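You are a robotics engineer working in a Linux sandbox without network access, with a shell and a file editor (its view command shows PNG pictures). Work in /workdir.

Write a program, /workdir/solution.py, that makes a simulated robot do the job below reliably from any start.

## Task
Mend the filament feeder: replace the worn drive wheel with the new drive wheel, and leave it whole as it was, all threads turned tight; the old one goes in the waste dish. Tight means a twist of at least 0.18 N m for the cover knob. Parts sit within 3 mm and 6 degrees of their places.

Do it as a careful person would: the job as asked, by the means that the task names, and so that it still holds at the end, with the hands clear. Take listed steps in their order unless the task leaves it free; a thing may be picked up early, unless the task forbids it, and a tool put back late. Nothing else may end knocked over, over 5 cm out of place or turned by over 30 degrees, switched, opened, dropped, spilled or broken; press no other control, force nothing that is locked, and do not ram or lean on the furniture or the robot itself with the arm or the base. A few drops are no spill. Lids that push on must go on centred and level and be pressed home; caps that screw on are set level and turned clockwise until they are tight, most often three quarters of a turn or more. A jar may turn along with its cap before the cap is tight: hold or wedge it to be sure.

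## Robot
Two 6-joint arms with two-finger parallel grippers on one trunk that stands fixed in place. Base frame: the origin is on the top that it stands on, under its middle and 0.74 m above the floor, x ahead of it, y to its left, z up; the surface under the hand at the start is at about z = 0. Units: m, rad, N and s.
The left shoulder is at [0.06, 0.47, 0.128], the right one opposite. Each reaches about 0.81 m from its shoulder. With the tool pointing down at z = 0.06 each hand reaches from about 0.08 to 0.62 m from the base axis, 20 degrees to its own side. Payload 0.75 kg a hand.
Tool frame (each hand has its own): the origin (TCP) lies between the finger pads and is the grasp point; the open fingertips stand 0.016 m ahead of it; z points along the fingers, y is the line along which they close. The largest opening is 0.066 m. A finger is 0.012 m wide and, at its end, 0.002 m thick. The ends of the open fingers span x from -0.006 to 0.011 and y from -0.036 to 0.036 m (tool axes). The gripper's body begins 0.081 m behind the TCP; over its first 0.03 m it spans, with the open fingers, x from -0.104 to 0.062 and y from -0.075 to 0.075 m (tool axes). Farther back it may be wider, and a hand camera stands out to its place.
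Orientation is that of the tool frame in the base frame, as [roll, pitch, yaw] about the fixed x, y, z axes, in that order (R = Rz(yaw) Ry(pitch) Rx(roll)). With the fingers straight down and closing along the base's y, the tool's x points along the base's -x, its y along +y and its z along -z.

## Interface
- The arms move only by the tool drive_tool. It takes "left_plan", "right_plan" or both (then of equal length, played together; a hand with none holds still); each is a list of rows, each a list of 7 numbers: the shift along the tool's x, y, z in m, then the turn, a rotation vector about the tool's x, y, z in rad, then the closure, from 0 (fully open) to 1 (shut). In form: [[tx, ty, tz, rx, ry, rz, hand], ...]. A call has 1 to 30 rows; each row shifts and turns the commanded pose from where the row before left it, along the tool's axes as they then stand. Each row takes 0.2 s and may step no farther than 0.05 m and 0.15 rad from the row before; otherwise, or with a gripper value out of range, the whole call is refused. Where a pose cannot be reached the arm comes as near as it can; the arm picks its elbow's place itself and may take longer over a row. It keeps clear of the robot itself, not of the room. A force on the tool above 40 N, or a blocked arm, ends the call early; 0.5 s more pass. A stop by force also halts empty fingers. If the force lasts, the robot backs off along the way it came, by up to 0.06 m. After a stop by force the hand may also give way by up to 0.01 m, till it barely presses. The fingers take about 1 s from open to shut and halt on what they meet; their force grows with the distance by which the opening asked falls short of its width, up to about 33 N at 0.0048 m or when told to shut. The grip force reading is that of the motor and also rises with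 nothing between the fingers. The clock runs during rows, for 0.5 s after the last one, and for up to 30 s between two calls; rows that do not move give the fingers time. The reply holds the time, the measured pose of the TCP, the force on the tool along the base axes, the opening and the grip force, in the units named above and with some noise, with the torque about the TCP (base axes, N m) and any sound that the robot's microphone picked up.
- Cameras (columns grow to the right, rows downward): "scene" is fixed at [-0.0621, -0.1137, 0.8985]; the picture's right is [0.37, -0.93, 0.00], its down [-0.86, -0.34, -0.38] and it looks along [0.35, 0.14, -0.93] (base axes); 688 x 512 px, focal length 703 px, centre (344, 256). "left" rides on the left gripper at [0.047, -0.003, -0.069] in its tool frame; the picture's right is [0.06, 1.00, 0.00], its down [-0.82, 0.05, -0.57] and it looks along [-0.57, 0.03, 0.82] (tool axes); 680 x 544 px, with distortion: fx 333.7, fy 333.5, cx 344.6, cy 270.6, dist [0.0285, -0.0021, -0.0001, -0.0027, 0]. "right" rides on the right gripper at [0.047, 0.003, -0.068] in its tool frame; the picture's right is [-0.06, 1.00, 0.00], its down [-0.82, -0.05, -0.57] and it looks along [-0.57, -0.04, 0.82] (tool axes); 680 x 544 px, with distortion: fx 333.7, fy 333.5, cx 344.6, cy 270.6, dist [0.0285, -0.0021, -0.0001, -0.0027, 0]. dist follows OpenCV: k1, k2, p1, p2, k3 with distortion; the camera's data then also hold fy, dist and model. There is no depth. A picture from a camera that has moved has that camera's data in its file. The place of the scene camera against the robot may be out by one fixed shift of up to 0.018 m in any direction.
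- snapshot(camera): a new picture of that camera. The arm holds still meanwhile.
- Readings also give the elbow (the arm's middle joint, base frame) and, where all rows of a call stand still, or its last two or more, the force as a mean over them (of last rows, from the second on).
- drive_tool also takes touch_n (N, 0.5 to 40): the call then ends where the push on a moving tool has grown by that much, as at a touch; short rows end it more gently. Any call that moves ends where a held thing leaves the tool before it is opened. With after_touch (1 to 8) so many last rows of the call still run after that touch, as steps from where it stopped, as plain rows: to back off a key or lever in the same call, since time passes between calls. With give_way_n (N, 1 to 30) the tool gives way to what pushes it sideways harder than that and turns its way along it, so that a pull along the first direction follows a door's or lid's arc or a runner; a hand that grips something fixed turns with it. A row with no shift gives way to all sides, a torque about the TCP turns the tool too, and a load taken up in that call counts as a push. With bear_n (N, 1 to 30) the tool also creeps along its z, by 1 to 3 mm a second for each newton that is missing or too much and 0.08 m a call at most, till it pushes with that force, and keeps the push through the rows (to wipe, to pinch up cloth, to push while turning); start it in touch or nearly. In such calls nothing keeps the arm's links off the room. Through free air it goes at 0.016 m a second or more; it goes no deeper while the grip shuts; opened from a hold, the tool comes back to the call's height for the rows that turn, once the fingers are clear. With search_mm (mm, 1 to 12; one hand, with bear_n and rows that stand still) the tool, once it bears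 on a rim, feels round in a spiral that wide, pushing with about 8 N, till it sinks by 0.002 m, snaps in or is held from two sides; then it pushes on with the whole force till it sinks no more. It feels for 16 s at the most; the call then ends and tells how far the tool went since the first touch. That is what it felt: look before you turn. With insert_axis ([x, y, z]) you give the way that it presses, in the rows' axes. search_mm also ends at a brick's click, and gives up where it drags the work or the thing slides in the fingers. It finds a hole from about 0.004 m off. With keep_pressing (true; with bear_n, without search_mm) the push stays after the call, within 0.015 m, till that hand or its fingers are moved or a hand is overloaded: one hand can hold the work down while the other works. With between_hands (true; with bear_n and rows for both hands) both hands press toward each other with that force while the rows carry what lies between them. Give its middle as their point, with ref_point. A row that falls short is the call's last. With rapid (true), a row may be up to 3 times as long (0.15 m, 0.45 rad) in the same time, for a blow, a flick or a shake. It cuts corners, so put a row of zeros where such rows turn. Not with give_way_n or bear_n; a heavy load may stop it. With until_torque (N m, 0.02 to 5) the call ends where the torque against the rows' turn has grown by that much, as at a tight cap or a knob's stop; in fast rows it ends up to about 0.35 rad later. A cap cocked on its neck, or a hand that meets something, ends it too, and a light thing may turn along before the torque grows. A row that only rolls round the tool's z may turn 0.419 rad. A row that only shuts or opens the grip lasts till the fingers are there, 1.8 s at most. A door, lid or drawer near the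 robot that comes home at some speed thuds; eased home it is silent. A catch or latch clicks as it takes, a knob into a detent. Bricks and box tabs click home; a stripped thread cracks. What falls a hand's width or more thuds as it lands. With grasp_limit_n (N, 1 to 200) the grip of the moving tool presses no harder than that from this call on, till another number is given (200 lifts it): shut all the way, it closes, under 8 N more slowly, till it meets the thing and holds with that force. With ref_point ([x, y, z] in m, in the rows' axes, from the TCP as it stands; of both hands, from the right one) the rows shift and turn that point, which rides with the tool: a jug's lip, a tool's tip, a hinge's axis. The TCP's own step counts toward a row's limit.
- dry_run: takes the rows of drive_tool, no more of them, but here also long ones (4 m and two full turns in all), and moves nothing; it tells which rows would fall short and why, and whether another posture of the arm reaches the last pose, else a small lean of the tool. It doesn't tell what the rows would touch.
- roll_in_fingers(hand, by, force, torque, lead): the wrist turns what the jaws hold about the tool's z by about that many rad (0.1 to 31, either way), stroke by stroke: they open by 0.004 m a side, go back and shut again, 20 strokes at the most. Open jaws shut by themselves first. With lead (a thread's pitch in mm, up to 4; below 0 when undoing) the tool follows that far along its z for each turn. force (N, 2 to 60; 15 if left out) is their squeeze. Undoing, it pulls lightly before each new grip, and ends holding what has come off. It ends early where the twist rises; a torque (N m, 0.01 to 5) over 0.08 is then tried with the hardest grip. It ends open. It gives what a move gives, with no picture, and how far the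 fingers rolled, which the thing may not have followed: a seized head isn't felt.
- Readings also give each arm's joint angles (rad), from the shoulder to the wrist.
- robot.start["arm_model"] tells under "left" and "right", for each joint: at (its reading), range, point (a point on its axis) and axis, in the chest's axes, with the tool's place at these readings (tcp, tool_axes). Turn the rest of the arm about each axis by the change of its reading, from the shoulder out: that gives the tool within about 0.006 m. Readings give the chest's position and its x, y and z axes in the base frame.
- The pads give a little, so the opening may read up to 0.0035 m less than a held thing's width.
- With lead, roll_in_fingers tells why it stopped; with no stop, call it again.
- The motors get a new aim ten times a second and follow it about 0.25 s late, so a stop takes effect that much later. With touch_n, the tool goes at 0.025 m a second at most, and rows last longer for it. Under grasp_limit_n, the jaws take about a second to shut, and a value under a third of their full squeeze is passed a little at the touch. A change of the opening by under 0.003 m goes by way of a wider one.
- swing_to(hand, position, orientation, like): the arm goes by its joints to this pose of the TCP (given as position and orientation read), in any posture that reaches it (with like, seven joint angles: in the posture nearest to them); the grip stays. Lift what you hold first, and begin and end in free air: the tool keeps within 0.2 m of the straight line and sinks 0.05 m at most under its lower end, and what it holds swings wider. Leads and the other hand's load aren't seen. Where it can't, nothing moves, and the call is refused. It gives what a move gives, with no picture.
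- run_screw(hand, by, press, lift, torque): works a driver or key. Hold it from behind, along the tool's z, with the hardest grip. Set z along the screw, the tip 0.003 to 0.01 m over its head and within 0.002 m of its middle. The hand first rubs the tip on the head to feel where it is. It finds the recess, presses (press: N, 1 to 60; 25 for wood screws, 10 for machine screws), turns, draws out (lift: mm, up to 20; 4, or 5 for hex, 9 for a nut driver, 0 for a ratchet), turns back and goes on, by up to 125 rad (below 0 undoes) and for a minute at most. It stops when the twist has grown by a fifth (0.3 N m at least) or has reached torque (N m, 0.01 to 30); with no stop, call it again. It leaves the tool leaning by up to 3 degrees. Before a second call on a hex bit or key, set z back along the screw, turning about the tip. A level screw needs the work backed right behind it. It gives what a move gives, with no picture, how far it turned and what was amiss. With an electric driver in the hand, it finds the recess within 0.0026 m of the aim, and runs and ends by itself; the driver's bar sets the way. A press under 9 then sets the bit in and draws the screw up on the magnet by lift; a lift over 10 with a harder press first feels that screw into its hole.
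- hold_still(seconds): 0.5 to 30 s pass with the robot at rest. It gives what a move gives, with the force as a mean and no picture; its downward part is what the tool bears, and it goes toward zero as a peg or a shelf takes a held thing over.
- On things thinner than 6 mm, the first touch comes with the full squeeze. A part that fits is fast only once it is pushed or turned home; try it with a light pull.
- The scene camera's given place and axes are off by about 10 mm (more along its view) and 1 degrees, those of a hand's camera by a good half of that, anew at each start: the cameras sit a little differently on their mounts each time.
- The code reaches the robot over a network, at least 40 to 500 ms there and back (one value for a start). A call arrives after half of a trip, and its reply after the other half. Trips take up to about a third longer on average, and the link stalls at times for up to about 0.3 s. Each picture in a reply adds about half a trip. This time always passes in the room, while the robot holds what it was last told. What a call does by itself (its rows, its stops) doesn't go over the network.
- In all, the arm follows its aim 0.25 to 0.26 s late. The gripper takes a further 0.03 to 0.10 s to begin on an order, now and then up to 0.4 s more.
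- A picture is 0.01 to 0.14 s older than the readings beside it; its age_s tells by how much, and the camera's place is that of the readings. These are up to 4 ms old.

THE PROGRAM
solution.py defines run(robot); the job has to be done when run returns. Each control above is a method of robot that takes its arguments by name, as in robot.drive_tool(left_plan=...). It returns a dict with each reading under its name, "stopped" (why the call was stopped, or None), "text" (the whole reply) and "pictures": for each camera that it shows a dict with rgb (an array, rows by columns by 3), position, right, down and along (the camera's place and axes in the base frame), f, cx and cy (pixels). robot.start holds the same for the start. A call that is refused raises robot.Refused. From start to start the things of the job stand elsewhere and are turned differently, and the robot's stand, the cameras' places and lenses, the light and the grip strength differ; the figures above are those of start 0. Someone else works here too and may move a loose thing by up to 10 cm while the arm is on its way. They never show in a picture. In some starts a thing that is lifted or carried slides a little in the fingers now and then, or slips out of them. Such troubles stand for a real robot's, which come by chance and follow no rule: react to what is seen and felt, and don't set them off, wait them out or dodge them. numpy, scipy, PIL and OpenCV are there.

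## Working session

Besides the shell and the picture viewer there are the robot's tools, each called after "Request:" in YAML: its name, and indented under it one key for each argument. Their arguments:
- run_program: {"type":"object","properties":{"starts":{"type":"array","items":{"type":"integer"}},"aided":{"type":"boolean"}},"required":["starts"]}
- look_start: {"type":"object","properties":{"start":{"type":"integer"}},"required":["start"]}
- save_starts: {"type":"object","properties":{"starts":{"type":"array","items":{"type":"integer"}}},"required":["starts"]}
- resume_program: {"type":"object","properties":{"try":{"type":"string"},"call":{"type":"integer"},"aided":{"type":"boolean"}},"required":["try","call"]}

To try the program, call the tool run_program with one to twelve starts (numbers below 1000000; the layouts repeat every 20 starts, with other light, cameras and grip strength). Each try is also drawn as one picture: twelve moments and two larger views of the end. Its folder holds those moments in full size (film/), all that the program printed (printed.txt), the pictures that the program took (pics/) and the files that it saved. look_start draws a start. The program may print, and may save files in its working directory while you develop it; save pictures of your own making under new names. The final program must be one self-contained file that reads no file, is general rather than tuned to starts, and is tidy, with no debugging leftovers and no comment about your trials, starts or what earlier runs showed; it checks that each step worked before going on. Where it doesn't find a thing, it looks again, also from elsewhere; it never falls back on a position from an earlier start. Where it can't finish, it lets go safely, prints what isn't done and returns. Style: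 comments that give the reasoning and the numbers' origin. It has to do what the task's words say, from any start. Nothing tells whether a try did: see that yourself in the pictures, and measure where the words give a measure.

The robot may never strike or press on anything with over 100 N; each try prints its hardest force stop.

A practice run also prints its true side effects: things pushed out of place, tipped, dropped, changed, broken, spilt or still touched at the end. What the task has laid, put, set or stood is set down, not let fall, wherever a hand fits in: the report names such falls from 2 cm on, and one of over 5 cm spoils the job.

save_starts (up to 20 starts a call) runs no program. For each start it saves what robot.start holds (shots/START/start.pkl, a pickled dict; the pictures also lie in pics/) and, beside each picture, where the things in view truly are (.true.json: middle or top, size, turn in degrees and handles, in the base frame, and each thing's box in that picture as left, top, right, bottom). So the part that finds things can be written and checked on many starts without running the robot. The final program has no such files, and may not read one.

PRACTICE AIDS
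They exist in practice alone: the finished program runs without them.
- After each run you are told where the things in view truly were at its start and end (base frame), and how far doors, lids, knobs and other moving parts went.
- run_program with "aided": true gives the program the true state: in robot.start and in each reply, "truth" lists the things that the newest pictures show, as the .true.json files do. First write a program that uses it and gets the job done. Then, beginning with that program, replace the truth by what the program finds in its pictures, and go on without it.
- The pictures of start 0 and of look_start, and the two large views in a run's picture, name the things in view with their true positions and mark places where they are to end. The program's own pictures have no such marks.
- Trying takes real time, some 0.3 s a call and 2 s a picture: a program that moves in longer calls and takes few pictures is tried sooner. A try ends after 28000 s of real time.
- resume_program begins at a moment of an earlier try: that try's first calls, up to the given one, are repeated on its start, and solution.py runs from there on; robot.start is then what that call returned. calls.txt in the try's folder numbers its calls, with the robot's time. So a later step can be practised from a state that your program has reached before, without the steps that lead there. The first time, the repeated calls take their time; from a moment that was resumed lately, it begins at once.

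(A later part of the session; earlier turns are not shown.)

```bash
cd /workdir && cat build.sh && wc -l src/* && cat src/a_base.py
```

```text
#!/bin/sh
# usage: build.sh [REPLAY tuple]
cat src/a_base.py src/b_arm.py src/c_things.py src/d_job.py > solution.py
echo "REPLAY=${1:-None}" >> solution.py
cat src/z_dev.py >> solution.py
python3 -m py_compile solution.py
  318 src/a_base.py
  245 src/b_arm.py
   93 src/c_things.py
  481 src/d_job.py
   45 src/z_dev.py
 1182 total
import cv2
import numpy as np
from scipy.spatial import ConvexHull
from scipy.spatial.transform import Rotation

inv, norm = np.linalg.inv, np.linalg.norm


class Trouble(Exception):
    """A step could not be done."""


# ------------------------------------------------------------------ frames

def frame(rotation=None, position=(0, 0, 0)):
    T = np.eye(4)
    T[:3, 3] = position
    if rotation is not None:
        T[:3, :3] = rotation
    return T


def shift(x=0.0, y=0.0, z=0.0):
    return frame(None, (x, y, z))


def turn(rotvec):
    return Rotation.from_rotvec(rotvec).as_matrix()


def rotvec(R):
    return Rotation.from_matrix(R).as_rotvec()


def yaw_turn(angle):
    return turn([0, 0, angle])


def twist(x):
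    return frame(turn(x[3:]), x[:3])


def apply(T, points):
    return np.asarray(points, float) @ T[:3, :3].T + T[:3, 3]


def wrap(angle):
    return (angle + np.pi) % (2 * np.pi) - np.pi


def standing(position, yaw=0.0):
    return frame(yaw_turn(yaw), position)


def yaw_of(T):
    return np.arctan2(T[1, 0], T[0, 0])


def hanging(position, heading):
    """Tool pose with the fingers straight down and the camera looking toward `heading`."""
    return frame(yaw_turn(heading) @ np.diag([-1.0, 1.0, -1.0]), position)


def heading_of(T):
    return np.arctan2(-T[1, 0], -T[0, 0])


# ------------------------------------------------------------------ shapes

def line(a, b, step=0.0012, vague=0.0):
    """Rows of points along a straight edge: place, tangent, and by how much light may shift the edge."""
    a, b = np.array(a, float), np.array(b, float)
    n = max(1, round(norm(b - a) / step))
    points = a + ((np.arange(n) + 0.5) / n)[:, None] * (b - a)
    return np.c_[points, np.tile([*(b - a) / norm(b - a), vague], (n, 1))]


class Mark:
    """A closed line on a surface, given by its corners in millimetres."""

    def __init__(self, corners, vague=0.0):
        self.corners = np.asarray(corners) / 1000
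        self.edges = np.vstack([line(a, b, vague=vague / 1000)
                                for a, b in zip(self.corners, np.roll(self.corners, 1, 0))])

    def shows(self, eye):
        return self.edges

    def hides(self, points, eye):
        return np.zeros(len(points), bool)


class Solid:
    """A convex body, given by its corners in millimetres. One that isn't `drawn` only hides things."""

    def __init__(self, *corners, vague=0.0, drawn=True):
        self.corners, self.drawn = np.vstack(corners) / 1000, drawn
        hull = ConvexHull(self.corners)
        self.planes = np.unique(hull.equations.round(7), axis=0)
        edges, faces = [], []
        for i, (triangle, neighbours) in enumerate(zip(hull.simplices, hull.neighbors)):
            for k, j in enumerate(neighbours):
                if i < j and hull.equations[i, :3] @ hull.equations[j, :3] < 0.9999:
                    edges.append(line(*self.corners[np.delete(triangle, k)], vague=vague / 1000))
                    faces += [hull.equations[[i, j], :3]] * len(edges[-1])
        self.edges, self.faces = np.vstack(edges), np.array(faces)
        self.sharp = (self.faces[:, 0] * self.faces[:, 1]).sum(1) < 0.6

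    def shows(self, eye):
        """Its outline, and the sharp edges that face the eye."""
        facing = np.einsum("nkj,nj->nk", self.faces, eye - self.edges[:, :3]) > 0
        return self.edges[self.drawn & ((facing[:, 0] != facing[:, 1]) | (facing[:, 0] & self.sharp))]

    def hides(self, points, eye):
        """Which points have this body, less a skin of 0.1 mm, between them and the eye."""
        out = points @ self.planes[:, :3].T + self.planes[:, 3] + 0.0001
        gain = self.planes[:, :3] @ eye + self.planes[:, 3] + 0.0001 - out
        cross = -out / np.where(gain == 0, 1e-12, gain)
        return np.where(gain < 0, cross, 0).max(1).clip(0) < np.where(gain >= 0, cross, 1).min(1)


def seen_edges(shape, T):
    """The edges of a shape (a list of solids and marks) that a camera sees, T being its pose there."""
    eye = inv(T)[:3, 3]
    edges = np.vstack([piece.shows(eye) for piece in shape])
    return edges[~np.any([piece.hides(edges[:, :3], eye) for piece in shape], axis=0)]


def corners_of(shape):
    return np.vstack([piece.corners for piece in shape])


def ring(x, y, z, radius, n=None):
    """The corners of a level polygon; with n left out, enough of them to pass for a circle."""
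    n = n or int(10 + 2.5 * radius)
    a = np.arange(n) / n * 2 * np.pi
    return np.c_[x + radius * np.cos(a), y + radius * np.sin(a), np.full(n, z)]


def block(xs, ys, zs, **options):
    return Solid([(x, y, z) for x in xs for y in ys for z in zs], **options)


def cylinder(x, y, zs, radius, **options):
    return Solid(*[ring(x, y, z, radius) for z in zs], **options)


# ------------------------------------------------------------------ pictures

class View:
    """One picture with its lens model; `pose` is the camera's pose as reported."""

    def __init__(self, picture):
        self.img = cv2.GaussianBlur(picture["rgb"].astype(np.float32), (0, 0), 0.8)
        self.focal = np.array([picture["f"], picture.get("fy", picture["f"])], float)
        self.centre = np.array([picture["cx"], picture["cy"]], float)
        self.dist = np.array(picture.get("dist", np.zeros(5)), float)
        axes = np.array([picture["right"], picture["down"], picture["along"]], float).T
        self.pose = frame(Rotation.from_matrix(axes).as_matrix(), picture["position"])
        self.clear = np.zeros(self.img.shape[:2], np.uint8)     # 1 where nothing is in the way
        self.clear[4:-4, 4:-4] = 1

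    def pixel(self, P):
        """Pixels of points given in the camera's frame."""
        depth = np.maximum(P[..., 2], 0.005)
        x, y = P[..., 0] / depth, P[..., 1] / depth
        k1, k2, p1, p2, k3 = self.dist
        r = np.minimum(x * x + y * y, 4)
        g = 1 + r * (k1 + r * (k2 + r * k3))
        bent = [x * g + 2 * p1 * x * y + p2 * (r + 2 * x * x),
                y * g + p1 * (r + 2 * y * y) + 2 * p2 * x * y]
        return np.stack(bent, -1) * self.focal + self.centre

    def on_level(self, pixels, camera, z):
        """Where these pixels' rays meet the height z, for a camera at the pose `camera`."""
        K = np.array([[self.focal[0], 0, self.centre[0]], [0, self.focal[1], self.centre[1]], [0, 0, 1]])
        flat = cv2.undistortPoints(np.asarray(pixels, float).reshape(-1, 1, 2), K, self.dist).reshape(-1, 2)
        rays = np.c_[flat, np.ones(len(flat))] @ camera[:3, :3].T
        return camera[:3, 3] + rays * ((z - camera[2, 3]) / rays[:, 2])[:, None]

    def silhouette(self, P):
        """Mask of the convex hull of points given in the camera's frame."""
        hull = cv2.convexHull(self.pixel(P).round().astype(np.int32))
        return cv2.fillConvexPoly(np.zeros_like(self.clear), hull, 1)

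    def block_out(self, P):
        self.clear[cv2.dilate(self.silhouette(P), np.ones((9, 9))) > 0] = 0

    def index(self, pixels):
        columns, rows = np.moveaxis(pixels.round().astype(int), -1, 0)
        return rows.clip(0, self.clear.shape[0] - 1), columns.clip(0, self.clear.shape[1] - 1)


def sample(img, pixels):
    return cv2.remap(img, pixels[..., 0].astype(np.float32), pixels[..., 1].astype(np.float32),
                     cv2.INTER_CUBIC, borderMode=cv2.BORDER_REPLICATE)


def edge_pixels(view, T, edges):
    """Pixels of edge points, with the edge's direction and normal in the picture."""
    P = apply(T, edges[:, :3])
    at = view.pixel(P)
    along = view.pixel(P + 1e-4 * edges[:, 3:6] @ T[:3, :3].T) - at
    along /= norm(along, axis=1)[:, None] + 1e-12
    return at, along, np.c_[along[:, 1], -along[:, 0]]


def seek_edges(view, T, edges, reach):
    """For each model point, the nearest clear step in colour within `reach` pixels across the edge."""
    at, along, across = edge_pixels(view, T, edges)
    steps = np.arange(-reach - 1, reach + 1.01, 0.5)
    probes = at[:, None] + steps[None, :, None] * across[:, None]
    profile = sum(sample(view.img, probes + k * along[:, None]) for k in (-1, 0, 1)) / 3
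    slope = norm(profile[:, 2:] - profile[:, :-2], axis=2) * view.clear[view.index(probes[:, 1:-1])]
    before, here, after, steps = slope[:, :-2], slope[:, 1:-1], slope[:, 2:], steps[2:-2]
    peaks = here * ((here >= before) & (here > after) & (before * after > 0))
    # Strength counts only up to a point, so that a glaring edge doesn't draw its faint neighbour to it.
    best = np.arange(len(at)), (peaks / (peaks + 15) * np.exp(-0.5 * (steps / reach) ** 2)).argmax(1)
    vertex = 0.5 * (before[best] - after[best]) / (before[best] - 2 * here[best] + after[best] - 1e-9)
    offset = steps[best[1]] + 0.5 * np.clip(vertex, -1, 1)
    return at + offset[:, None] * across, across, peaks[best]


def fit_edges(view, guess, model, reaches, spread):
    """Refine a guess of a thing's pose in the camera's frame till its edges lie on the picture's.

    model(T) gives the edges in sight; `spread` holds the three shifts and three turns by which
    the guess may be off. Returns the pose and the share of the edges that were found in place.
    """
    T, x, prior = guess, np.zeros(6), 1 / np.array(spread) ** 2
    for reach in reaches:
        edges = model(T)
        edges = edges[view.clear[view.index(view.pixel(apply(T, edges[:, :3])))] > 0]
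        if len(edges) < 30:
            return T, 0.0
        found, across, strength = seek_edges(view, T, edges, reach)
        seen = strength > 5     # grey levels a pixel; the grain stays below this
        blur = np.hypot(0.5, edges[:, 6] * view.focal[0] / apply(T, edges[:, :3])[:, 2])

        def misfit(x):
            return ((view.pixel(apply(guess @ twist(x), edges[:, :3])) - found) * across).sum(1)

        for k in range(4):
            r = misfit(x)
            J = np.array([(misfit(x + 1e-6 * e) - r) / 1e-6 for e in np.eye(6)]).T
            # Neighbouring points err alike, so ten of them count for one.
            weight = seen / (10 * blur ** 2) / (1 + (r / np.maximum(1.3 * blur, reach / (2 + k))) ** 2) ** 2
            x = x - np.linalg.solve(J.T @ (J * weight[:, None]) + np.diag(prior),
                                    J.T @ (weight * r) + prior * x)
        T = guess @ twist(x)
    return T, np.average(seen & (np.abs(misfit(x)) < 2 * blur), weights=1 / blur)


def match(view, T, shape, span, turns, spread):
    """Fit a shape that may lie up to `span` aside of the pose T, and be turned by any of `turns`.

    A grid of poses is scored by the picture's slopes across the shape's edges, and the best few
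    are refined. Returns what fit_edges does.
    """
    blur = 2.0
    smooth = cv2.GaussianBlur(view.img, (0, 0), blur)
    gx, gy = (cv2.Sobel(smooth, -1, *d, scale=1 / 8) for d in ((1, 0), (0, 1)))
    slopes = np.array([norm(np.cos(a) * gx + np.sin(a) * gy, axis=2) for a in np.arange(6) * np.pi / 6])
    slopes = np.where(view.clear, slopes / (slopes + 4), 0.3)
    # Grid steps of two blur widths in the picture leave no edge farther than one from a grid pose.
    step = 2 * blur * apply(T, corners_of(shape))[:, 2].mean() / view.focal[0]
    side = np.arange(-round(span / step), round(span / step) + 1) * step
    offsets = np.stack(np.meshgrid(side, side, [0.0]), -1).reshape(-1, 3)
    guesses = []
    for angle in turns:
        turned = T @ standing((0, 0, 0), angle)
        edges = seen_edges(shape, turned)
        edges = edges[::len(edges) // 300 + 1]
        across = edge_pixels(view, turned, edges)[2]
        way = np.round(np.arctan2(across[:, 1], across[:, 0]) / np.pi * 6).astype(int) % 6
        score = slopes[(way, *view.index(view.pixel(apply(turned, edges[:, :3] + offsets[:, None]))))].mean(1)
        guesses += [(score[k], turned @ shift(*offsets[k])) for k in np.argsort(score)[-2:]]
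    guesses.sort(key=lambda guess: -guess[0])
    searches = ((14, 10, 7, 4, 3, 2), (6, 4, 3, 2), (6, 4, 3, 2), (4, 3, 2, 2))
    fits = [fit_edges(view, guess, lambda T: seen_edges(shape, T), reaches, spread)
            for (_, guess), reaches in zip(guesses[:1] + guesses[:2] + [(0, T)], searches)]
    return max(fits, key=lambda fit: fit[1])


# ------------------------------------------------------------------ colours

# Hues in degrees, once the table is taken for grey; they keep within 15 degrees in any light.
RED, YELLOW, GREEN, TEAL, ANY = 0, 42, 125, 182, None


def tints(view):
    """Hue, saturation and brightness of each pixel against the table, the palest large surface."""
    top = view.img.max(2)
    pale = top - view.img.min(2) < 0.25 * top
    table = np.median(view.img[pale & (top >= np.median(top[pale]))], axis=0)
    return cv2.split(cv2.cvtColor(view.img / table, cv2.COLOR_RGB2HSV))


def patches(view, camera, hue, z):
    """The patches of one hue, laid out at the height z: (pose, length, width) of each."""
    hues, saturation, brightness = tints(view)
    if hue is ANY:      # no hue to go by: whatever is lighter or darker than what lies round it
        reach = int(0.06 * view.focal[0] / (camera[2, 3] - z)) | 1
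        around = cv2.medianBlur(np.clip(100 * brightness, 1, 255).astype(np.uint8), min(reach, 201)) / 100
        mask = (brightness < 0.78 * around) | (brightness > 1.3 * around)
    else:
        tolerance, least = {RED: (11, 0.42), YELLOW: (18, 0.35)}.get(hue, (24, 0.2))
        mask = (np.abs((hues - hue + 180) % 360 - 180) < tolerance) & (saturation > least) & (brightness > 0.15)
    mask = cv2.morphologyEx((mask * view.clear).astype(np.uint8), cv2.MORPH_OPEN, np.ones((2, 2)))
    mask = cv2.morphologyEx(mask, cv2.MORPH_CLOSE, np.ones((3, 3)))
    found = []
    for outline in cv2.findContours(mask, cv2.RETR_EXTERNAL, cv2.CHAIN_APPROX_SIMPLE)[0]:
        if cv2.contourArea(outline) >= 12:
            flat = view.on_level(cv2.convexHull(outline), camera, z)[:, :2]
            middle, (length, width), angle = cv2.minAreaRect(flat.astype(np.float32))
            yaw = np.radians(angle) + (np.pi / 2 if width > length else 0)
            found.append((standing((*middle, 0), yaw), max(length, width), min(length, width)))
    return found
```

```bash
cd /workdir && cat src/b_arm.py src/c_things.py
```

```text
# ------------------------------------------------------------------ the hands

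OPENING = 0.066             # widest opening
TIP = 0.016                 # the fingertips stand this far ahead of the TCP
JOINTS = [0, 1, 3, 4, 5, 6]  # the third of the seven joint readings is a dummy
# By how much (rad) each joint trails its command through friction; measured with small steps.
DEAD_BAND = np.array([0.0025, 0.019, 0.006, 0.002, 0.003, 0.0025])
# Steps (rad) below which a joint is left alone: it would not make them cleanly.
LEAST_STEP = np.array([0.0005, 0.003, 0.001, 0.001, 0.001, 0.003])


def finger_edges():
    """Outline of the open fingers' ends in the tool's frame, measured in hand pictures."""
    edges = []
    for side in (-1, 1):
        near, far = np.array([0.00855, side * 0.033, TIP]), np.array([-0.0016, side * 0.033, TIP])
        back = near + [0, side * 0.00125, 0]
        outer, inner = np.array([0.244, side * 0.2885, -1]), np.array([-0.177, 0, -1])
        for a, b, step in ((back + 0.013 * outer, back + 0.002 * outer, 0.0007),
                           (0.85 * near + 0.15 * far, 0.15 * near + 0.85 * far, 0.0006),
                           (far + 0.003 * inner, far + 0.022 * inner, 0.0012)):
            edges.append(line(a, b, step) if side < 0 else line(b, a, step))
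    return np.vstack(edges)


def finger_corners(width, side):
    """The corners of a wedge that holds one finger, in the tool's frame."""
    return np.array([(x, side * (width / 2 + y), TIP - back)
                     for back, xs, thick in ((0, (-0.0018, 0.0087), 0.0015), (0.07, (-0.015, 0.027), 0.024))
                     for x in xs for y in (0, thick)])


class Arm:
    """One arm. Its poses are true ones: the readings, corrected by what the camera has shown."""

    def __init__(self, robot, side):
        self.robot, self.side = robot, side
        model = robot.start["arm_model"][side]
        chest = np.array(robot.start["chest position"])
        self.home = np.array(model["at"])[JOINTS]
        self.pivots = np.array(model["point"])[JOINTS] + chest
        self.axes = np.array(model["axis"])[JOINTS]
        self.axes /= norm(self.axes, axis=1)[:, None]
        self.home_tool = frame(Rotation.from_matrix(np.array(model["tool_axes"]).T).as_matrix(),
                               model["tcp"] + chest)
        self.shoulder = self.pivots[1]
        self.sense = np.sign(self.axes[0, 2])   # the two arms count their upright joints opposite ways
        self.slack = np.zeros(6)      # command minus reading, joint by joint
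        self.error = np.zeros(6)      # true minus read pose, in axes that swing with the arm
        self.closure = 0.0
        self.touching = np.False_
        self.note(robot.start)
        self.stated_mount = inv(self.reading) @ View(robot.start["pictures"][side]).pose
        self.mount = self.stated_mount

    # ---- kinematics

    def forward(self, q):
        """Tool pose and Jacobian at these joint angles."""
        T, axes, pivots = np.eye(4), [], []
        for axis, pivot, angle in zip(self.axes, self.pivots, q - self.home):
            axes.append(T[:3, :3] @ axis)
            pivots.append(apply(T, pivot))
            R = turn(axis * angle)
            T = T @ frame(R, pivot - R @ pivot)
        T = T @ self.home_tool
        return T, np.c_[np.cross(axes, T[:3, 3] - np.array(pivots)), axes].T

    @staticmethod
    def gap(T, goal):
        return np.r_[goal[:3, 3] - T[:3, 3], rotvec(goal[:3, :3] @ T[:3, :3].T)]

    def inverse(self, goal, q):
        for _ in range(30):
            T, J = self.forward(q)
            gap = self.gap(T, goal)
            if norm(gap) < 1e-6:
                return q
            step = np.linalg.solve(J.T @ J + 1e-6 * np.eye(6), J.T @ gap)
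            q = q + step * min(1, 0.3 / norm(step))
        raise Trouble(f"a place is beyond the {self.side} arm's reach")

    def bearing(self, point):
        return np.arctan2(point[1] - self.shoulder[1], point[0] - self.shoulder[0])

    def wrist_at(self, T):
        """About where the wrist's roll joint stands at this pose."""
        return wrap(self.bearing(T[:3, 3]) - heading_of(T))

    def span(self, point):
        return norm(np.asarray(point)[:2] - self.shoulder[:2])

    def corrected(self, T, sign):
        swing = yaw_turn(self.bearing(T[:3, 3]))
        return frame(turn(sign * swing @ self.error[3:]) @ T[:3, :3], T[:3, 3] + sign * swing @ self.error[:3])

    @property
    def pose(self):
        return self.corrected(self.reading, 1)

    def level_by(self, T):
        """Learn the readings' error in height and lean from a thing that stands on the table.

        T is the pose of the thing's foot in the camera's frame. Returns its pose in the base frame.
        """
        up = (self.reading @ self.mount @ T)[:3, 2]
        self.error[3:] = np.cross(up, [0, 0, 1]) @ yaw_turn(self.bearing(self.reading[:3, 3]))
        self.error[2] -= (self.camera @ T)[2, 3]
        return self.camera @ T

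    # ---- talking to the robot

    def note(self, reply):
        self.reply = reply
        R = Rotation.from_euler("xyz", reply[self.side + "_orientation"]).as_matrix()
        self.reading = frame(R, reply[self.side + "_position"])
        self.q = self.inverse(self.reading, np.array(reply[self.side + "_joint angles"])[JOINTS])
        self.width = reply[self.side + "_gripper_width"]

    def drive(self, rows, **options):
        self.note(self.robot.drive_tool(**{self.side + "_plan": rows}, **options))
        return not self.reply["stopped"]

    def send(self, commands):
        """Command these joint angles in turn; rows are steps from the last commanded pose."""
        last, rows = self.forward(self.q + self.slack)[0], []
        for command in commands:
            T = self.forward(command)[0]
            step = inv(last) @ T
            x = np.r_[step[:3, 3], rotvec(step[:3, :3])]
            n = int(max(norm(x[:3]) / 0.045, norm(x[3:]) / 0.14)) + 1
            rows += [[*map(float, x / n), self.closure]] * n
            last = T
        rows.append([0.0] * 6 + [self.closure])
        for first in range(0, len(rows), 30):
            if not self.drive(rows[first:first + 30]):
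                self.slack = np.zeros(6)
                raise Trouble(f"the {self.side} arm stopped: {self.reply['stopped']}")
        self.slack = commands[-1] - self.q

    def between(self, start, goal, step=0.025):
        """Poses on the straight way. The wrist has no half turn to spare, so it may go the long way round."""
        yaw = np.diff([self.bearing(T[:3, 3]) - self.wrist_at(T) for T in (start, goal)])[0]
        way, lean = goal[:3, 3] - start[:3, 3], rotvec(yaw_turn(-yaw) @ goal[:3, :3] @ start[:3, :3].T)
        n = int(max(norm(way) / step, (abs(yaw) + norm(lean)) / 0.12)) + 1
        return [frame(yaw_turn(share * yaw) @ turn(share * lean) @ start[:3, :3], start[:3, 3] + share * way)
                for share in np.arange(1, n + 1) / n]

    def move(self, goal, step=0.025):
        """Go straight to a true pose, each joint being led by its dead band."""
        poses = self.between(self.reading, self.corrected(goal, -1), step)
        before, q, commands = self.q, self.q, []
        for T in poses:
            change = self.inverse(T, q) - q
            if len(poses) == 1:
                change = self.clean_step(change)
            lead = np.sign(change) * (np.abs(change) * len(poses) > LEAST_STEP)
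            q = q + change
            commands.append(q + lead * DEAD_BAND)
        self.send(commands)
        # A joint that slid all the way trails by just its dead band: that keeps the count true.
        sliding = lead * (self.q - before) > np.maximum(2 * LEAST_STEP, 0.6 * np.abs(q - before))
        self.slack = np.where(sliding & ~self.touching, lead * DEAD_BAND, self.slack)

    def lower(self, depth, step=0.003):
        """Go straight down by up to `depth`, and tell whether something stopped the tool."""
        top, self.touching = self.pose, np.True_
        try:
            for down in np.arange(step, depth + step, step):
                before = self.pose[2, 3]
                self.move(shift(z=-down) @ top)
                if before - self.pose[2, 3] < step / 3 and self.pose[2, 3] - top[2, 3] + down > 0.004:
                    return True
            return False
        finally:
            self.touching = np.False_

    def ease(self):
        """Stop pushing: command the joints to where they are."""
        self.send([self.q])

    def clean_step(self, change):
        """Let the other joints make up for steps too small to take, favouring the sideways place."""
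        weighted = self.forward(self.q)[1] / np.array([0.3, 0.3, 1, 6, 6, 6])[:, None]
        wanted, free = weighted @ change, np.ones(6, bool)
        while np.any(small := free & (np.abs(change) < LEAST_STEP)):
            free &= ~small
            change = np.zeros(6)
            if free.any():
                change[free] = np.linalg.lstsq(weighted[:, free], wanted, rcond=None)[0]
        return change

    def settle(self, goal, within=0.0005, tries=8):
        """Move, and correct by the readings till the tool stands within `within` of the goal."""
        for _ in range(tries):
            gap = self.gap(self.pose, goal)
            if norm(gap[:2]) < within and abs(gap[2]) < 2 * within and norm(gap[3:]) < 18 * within:
                return True
            self.move(goal)
        return False

    def grip(self, opening, force=200):
        """Set the fingers to this opening; 0 shuts them on whatever they meet."""
        self.closure = float(np.clip(1 - opening / OPENING, 0, 1))
        command = self.q + self.slack
        self.drive([[0.0] * 6 + [self.closure]] * 2, grasp_limit_n=force)
        self.slack = command - self.q
        return self.width

    def roll(self, angle, pace=0.4, **options):
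        """Turn the wrist alone; a positive angle is clockwise seen from above."""
        n = int(abs(angle) / pace) + 1
        command = self.q + self.slack
        rows = [[0.0] * 5 + [float(angle / n), self.closure]] * n + [[0.0] * 6 + [self.closure]]
        done = self.drive(rows, **options)
        self.slack = (command - self.q) * done
        self.slack[5] = 0
        return done

    def look(self):
        return View(self.robot.snapshot(camera=self.side)["pictures"][self.side])

    @property
    def camera(self):
        return self.pose @ self.mount

    def find_mount(self, view):
        """The camera sits some millimetres off its stated place: measure it on the open fingers."""
        edges = finger_edges()
        shade = np.log(view.img.mean(2) + 8)
        T = inv(self.stated_mount)
        across = edge_pixels(view, T, edges)[2]
        side, depth = np.arange(-0.018, 0.0181, 0.001), np.arange(-0.022, 0.0221, 0.002)
        offsets = np.stack(np.meshgrid(side, side, depth), -1).reshape(-1, 3)
        best = []
        for chunk in np.array_split(offsets, 4):
            at = view.pixel(apply(T, edges[:, :3])[None] + chunk[:, None])
            best.append(np.clip(sample(shade, at + 4 * across) - sample(shade, at - 4 * across), -0.6, 0.6).mean(1))
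        T = frame(None, offsets[np.concatenate(best).argmax()]) @ T
        T, share = fit_edges(view, T, lambda T: edges, (6, 4, 2), [0.02] * 3 + [0.003] * 3)
        if share > 0.85:
            self.mount = inv(T)
        return share > 0.85


# ------------------------------------------------------------------ the things

# All sizes are in millimetres and were measured in hand-camera pictures. A thing's frame lies at
# its foot; the feeder's lies under the shaft, with x along the filament's way.
PIN, STUD = (33.5, 10.5), (0, -20.4)


def peg(x, y, zs, radius, tip):
    """A pin whose last two millimetres taper to the radius `tip`."""
    top = ring(x, y, zs[1], tip, 14)
    return [Solid(ring(x, y, zs[0], radius), ring(x, y, zs[1] - 2, radius), top), Mark(top)]


def feeder_shape():
    shape = [Mark([(-53.8, -44.1, 12.9), (53.8, -44.1, 12.9), (53.8, 44.1, 12.9), (-53.8, 44.1, 12.9)], vague=0.7),
             Solid(*[ring(x, y, z, 4, 16) for x in (-36, 36) for y in (-22.8, 24.6) for z in (51.7, 59.6)], vague=0.2),
             cylinder(0, 18.8, (62.7, 70.35), 7.2), Mark(ring(0, 18.8, 70.35, 3.05)),   # the idler
             cylinder(*STUD, (59.6, 78), 4.7), *peg(*STUD, (78, 99.5), 2.87, 2.05),
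             *peg(0, 0, (59.6, 77), 2.45, 1.6)]                                         # the shaft
    for end in (-1, 1):     # guide block, pin, brass fitting, blue collar and the plate's screw
        shape += [block((end * 28.4, end * 38.9), (1.2, 19.6), (59.6, 78), vague=0.15),
                  *peg(end * PIN[0], PIN[1], (78, 88.2), 2.5, 1.5),
                  Solid(*[ring(66.8, 10.4, end * x, 4.47, 6)[:, ::-1] for x in (38.9, 48.6)]),
                  Solid(*[ring(66.8, 10.4, end * x, 3.65)[:, ::-1] for x in (48.6, 51)]),
                  Mark(ring(end * 42, 0, 12.9, 4.15), vague=0.3)]
    return shape


def wheel_shape(z=0.0):
    return [cylinder(0, 0, (z, z + 14.8), 9.0), Mark(ring(0, 0, z + 14.8, 2.7))]


def cover_shape(z=0.0):
    holes = ((0, 0, 6.5), (*PIN, 3.1), (-PIN[0], PIN[1], 3.1), (*STUD, 3.4))
    return [block((-40, 40), (-26.9, 25.1), (z, z + 8))] + [Mark(ring(x, y, z + 8, r)) for x, y, r in holes]


def knob_shape():
    angles = np.radians(36 * np.arange(10)[:, None] + [-11.2, -7.7, 7.7, 11.2]).ravel()
    lobes = np.tile([12.0, 13.53, 13.53, 12.0], 10)[:, None] * np.c_[np.cos(angles), np.sin(angles)]
    foot, skirt, top = (np.c_[lobes, np.full(40, z)] for z in (0, 0.3, 13.3))
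    return [Mark(foot), Mark(top), Solid(skirt, top, drawn=False), Mark(ring(0, 0, 13.3, 3.3))]


def dish_shape(height):
    return [Mark([(x, y, height) for x, y in ((-60, -50), (60, -50), (60, 50), (-60, 50))])]


def pole_shape():
    return [Mark(ring(0, 0, z, 60 if z < 50 else 24, 12)) for z in range(0, 500, 25)]


class Thing:
    """Something on the table. `pose` is that of its foot, as last seen."""

    def __init__(self, name, shape, size, hues=()):
        self.name, self.shape, self.size, self.hues = name, shape, np.array(size) / 1000, hues
        self.pose = None

    def candidates(self, view, camera, z=0.0):
        """Poses of the patches that have its colour and size, the nearest to its last place first."""
        for hue in self.hues:
            found = []
            for pose, *sides in patches(view, camera, hue, z + 0.6 * self.size[2]):
                excess, allowed = sides - self.size[:2], 0.0035 + 0.06 * self.size[1]
                # Seen aslant, a thing's height adds to its length.
                if np.all(excess > -allowed) and np.all(excess < allowed + np.array([self.size[2], 0])):
                    found.append(pose)
            last = np.zeros(2) if self.pose is None else self.pose[:2, 3]
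            yield from sorted(found, key=lambda pose: norm(pose[:2, 3] - last))

    def gap_to(self, points):
        """How far these points lie outside its outline, seen from above."""
        return norm(np.maximum(np.abs(apply(inv(self.pose), points)[..., :2]) - self.size[:2] / 2, 0), axis=-1)


class Part(Thing):
    """A part of the feeder.

    seat: its foot in the feeder's frame; free: the height from which it is clear of its pegs;
    holes: where those go through it; pinch: where the fingertips take it; width: the opening
    read when it is held; turns: the turns at which it looks different;
    headings: those of the hand, against the feeder, at which the fingers have room there.
    """

    def __init__(self, name, shape, size, hues, place, *, seat, free, holes, pinch, width, turns, headings):
        super().__init__(name, shape, size, hues)
        self.place, self.seat, self.free = place, np.array(seat) / 1000, free / 1000
        self.holes = np.array([(*hole, 0) for hole in holes]) / 1000
        self.grasp, self.width = np.array(pinch) / 1000 + [0, 0, TIP], width / 1000
        self.turns, self.headings = np.radians(turns), np.radians(headings)
```

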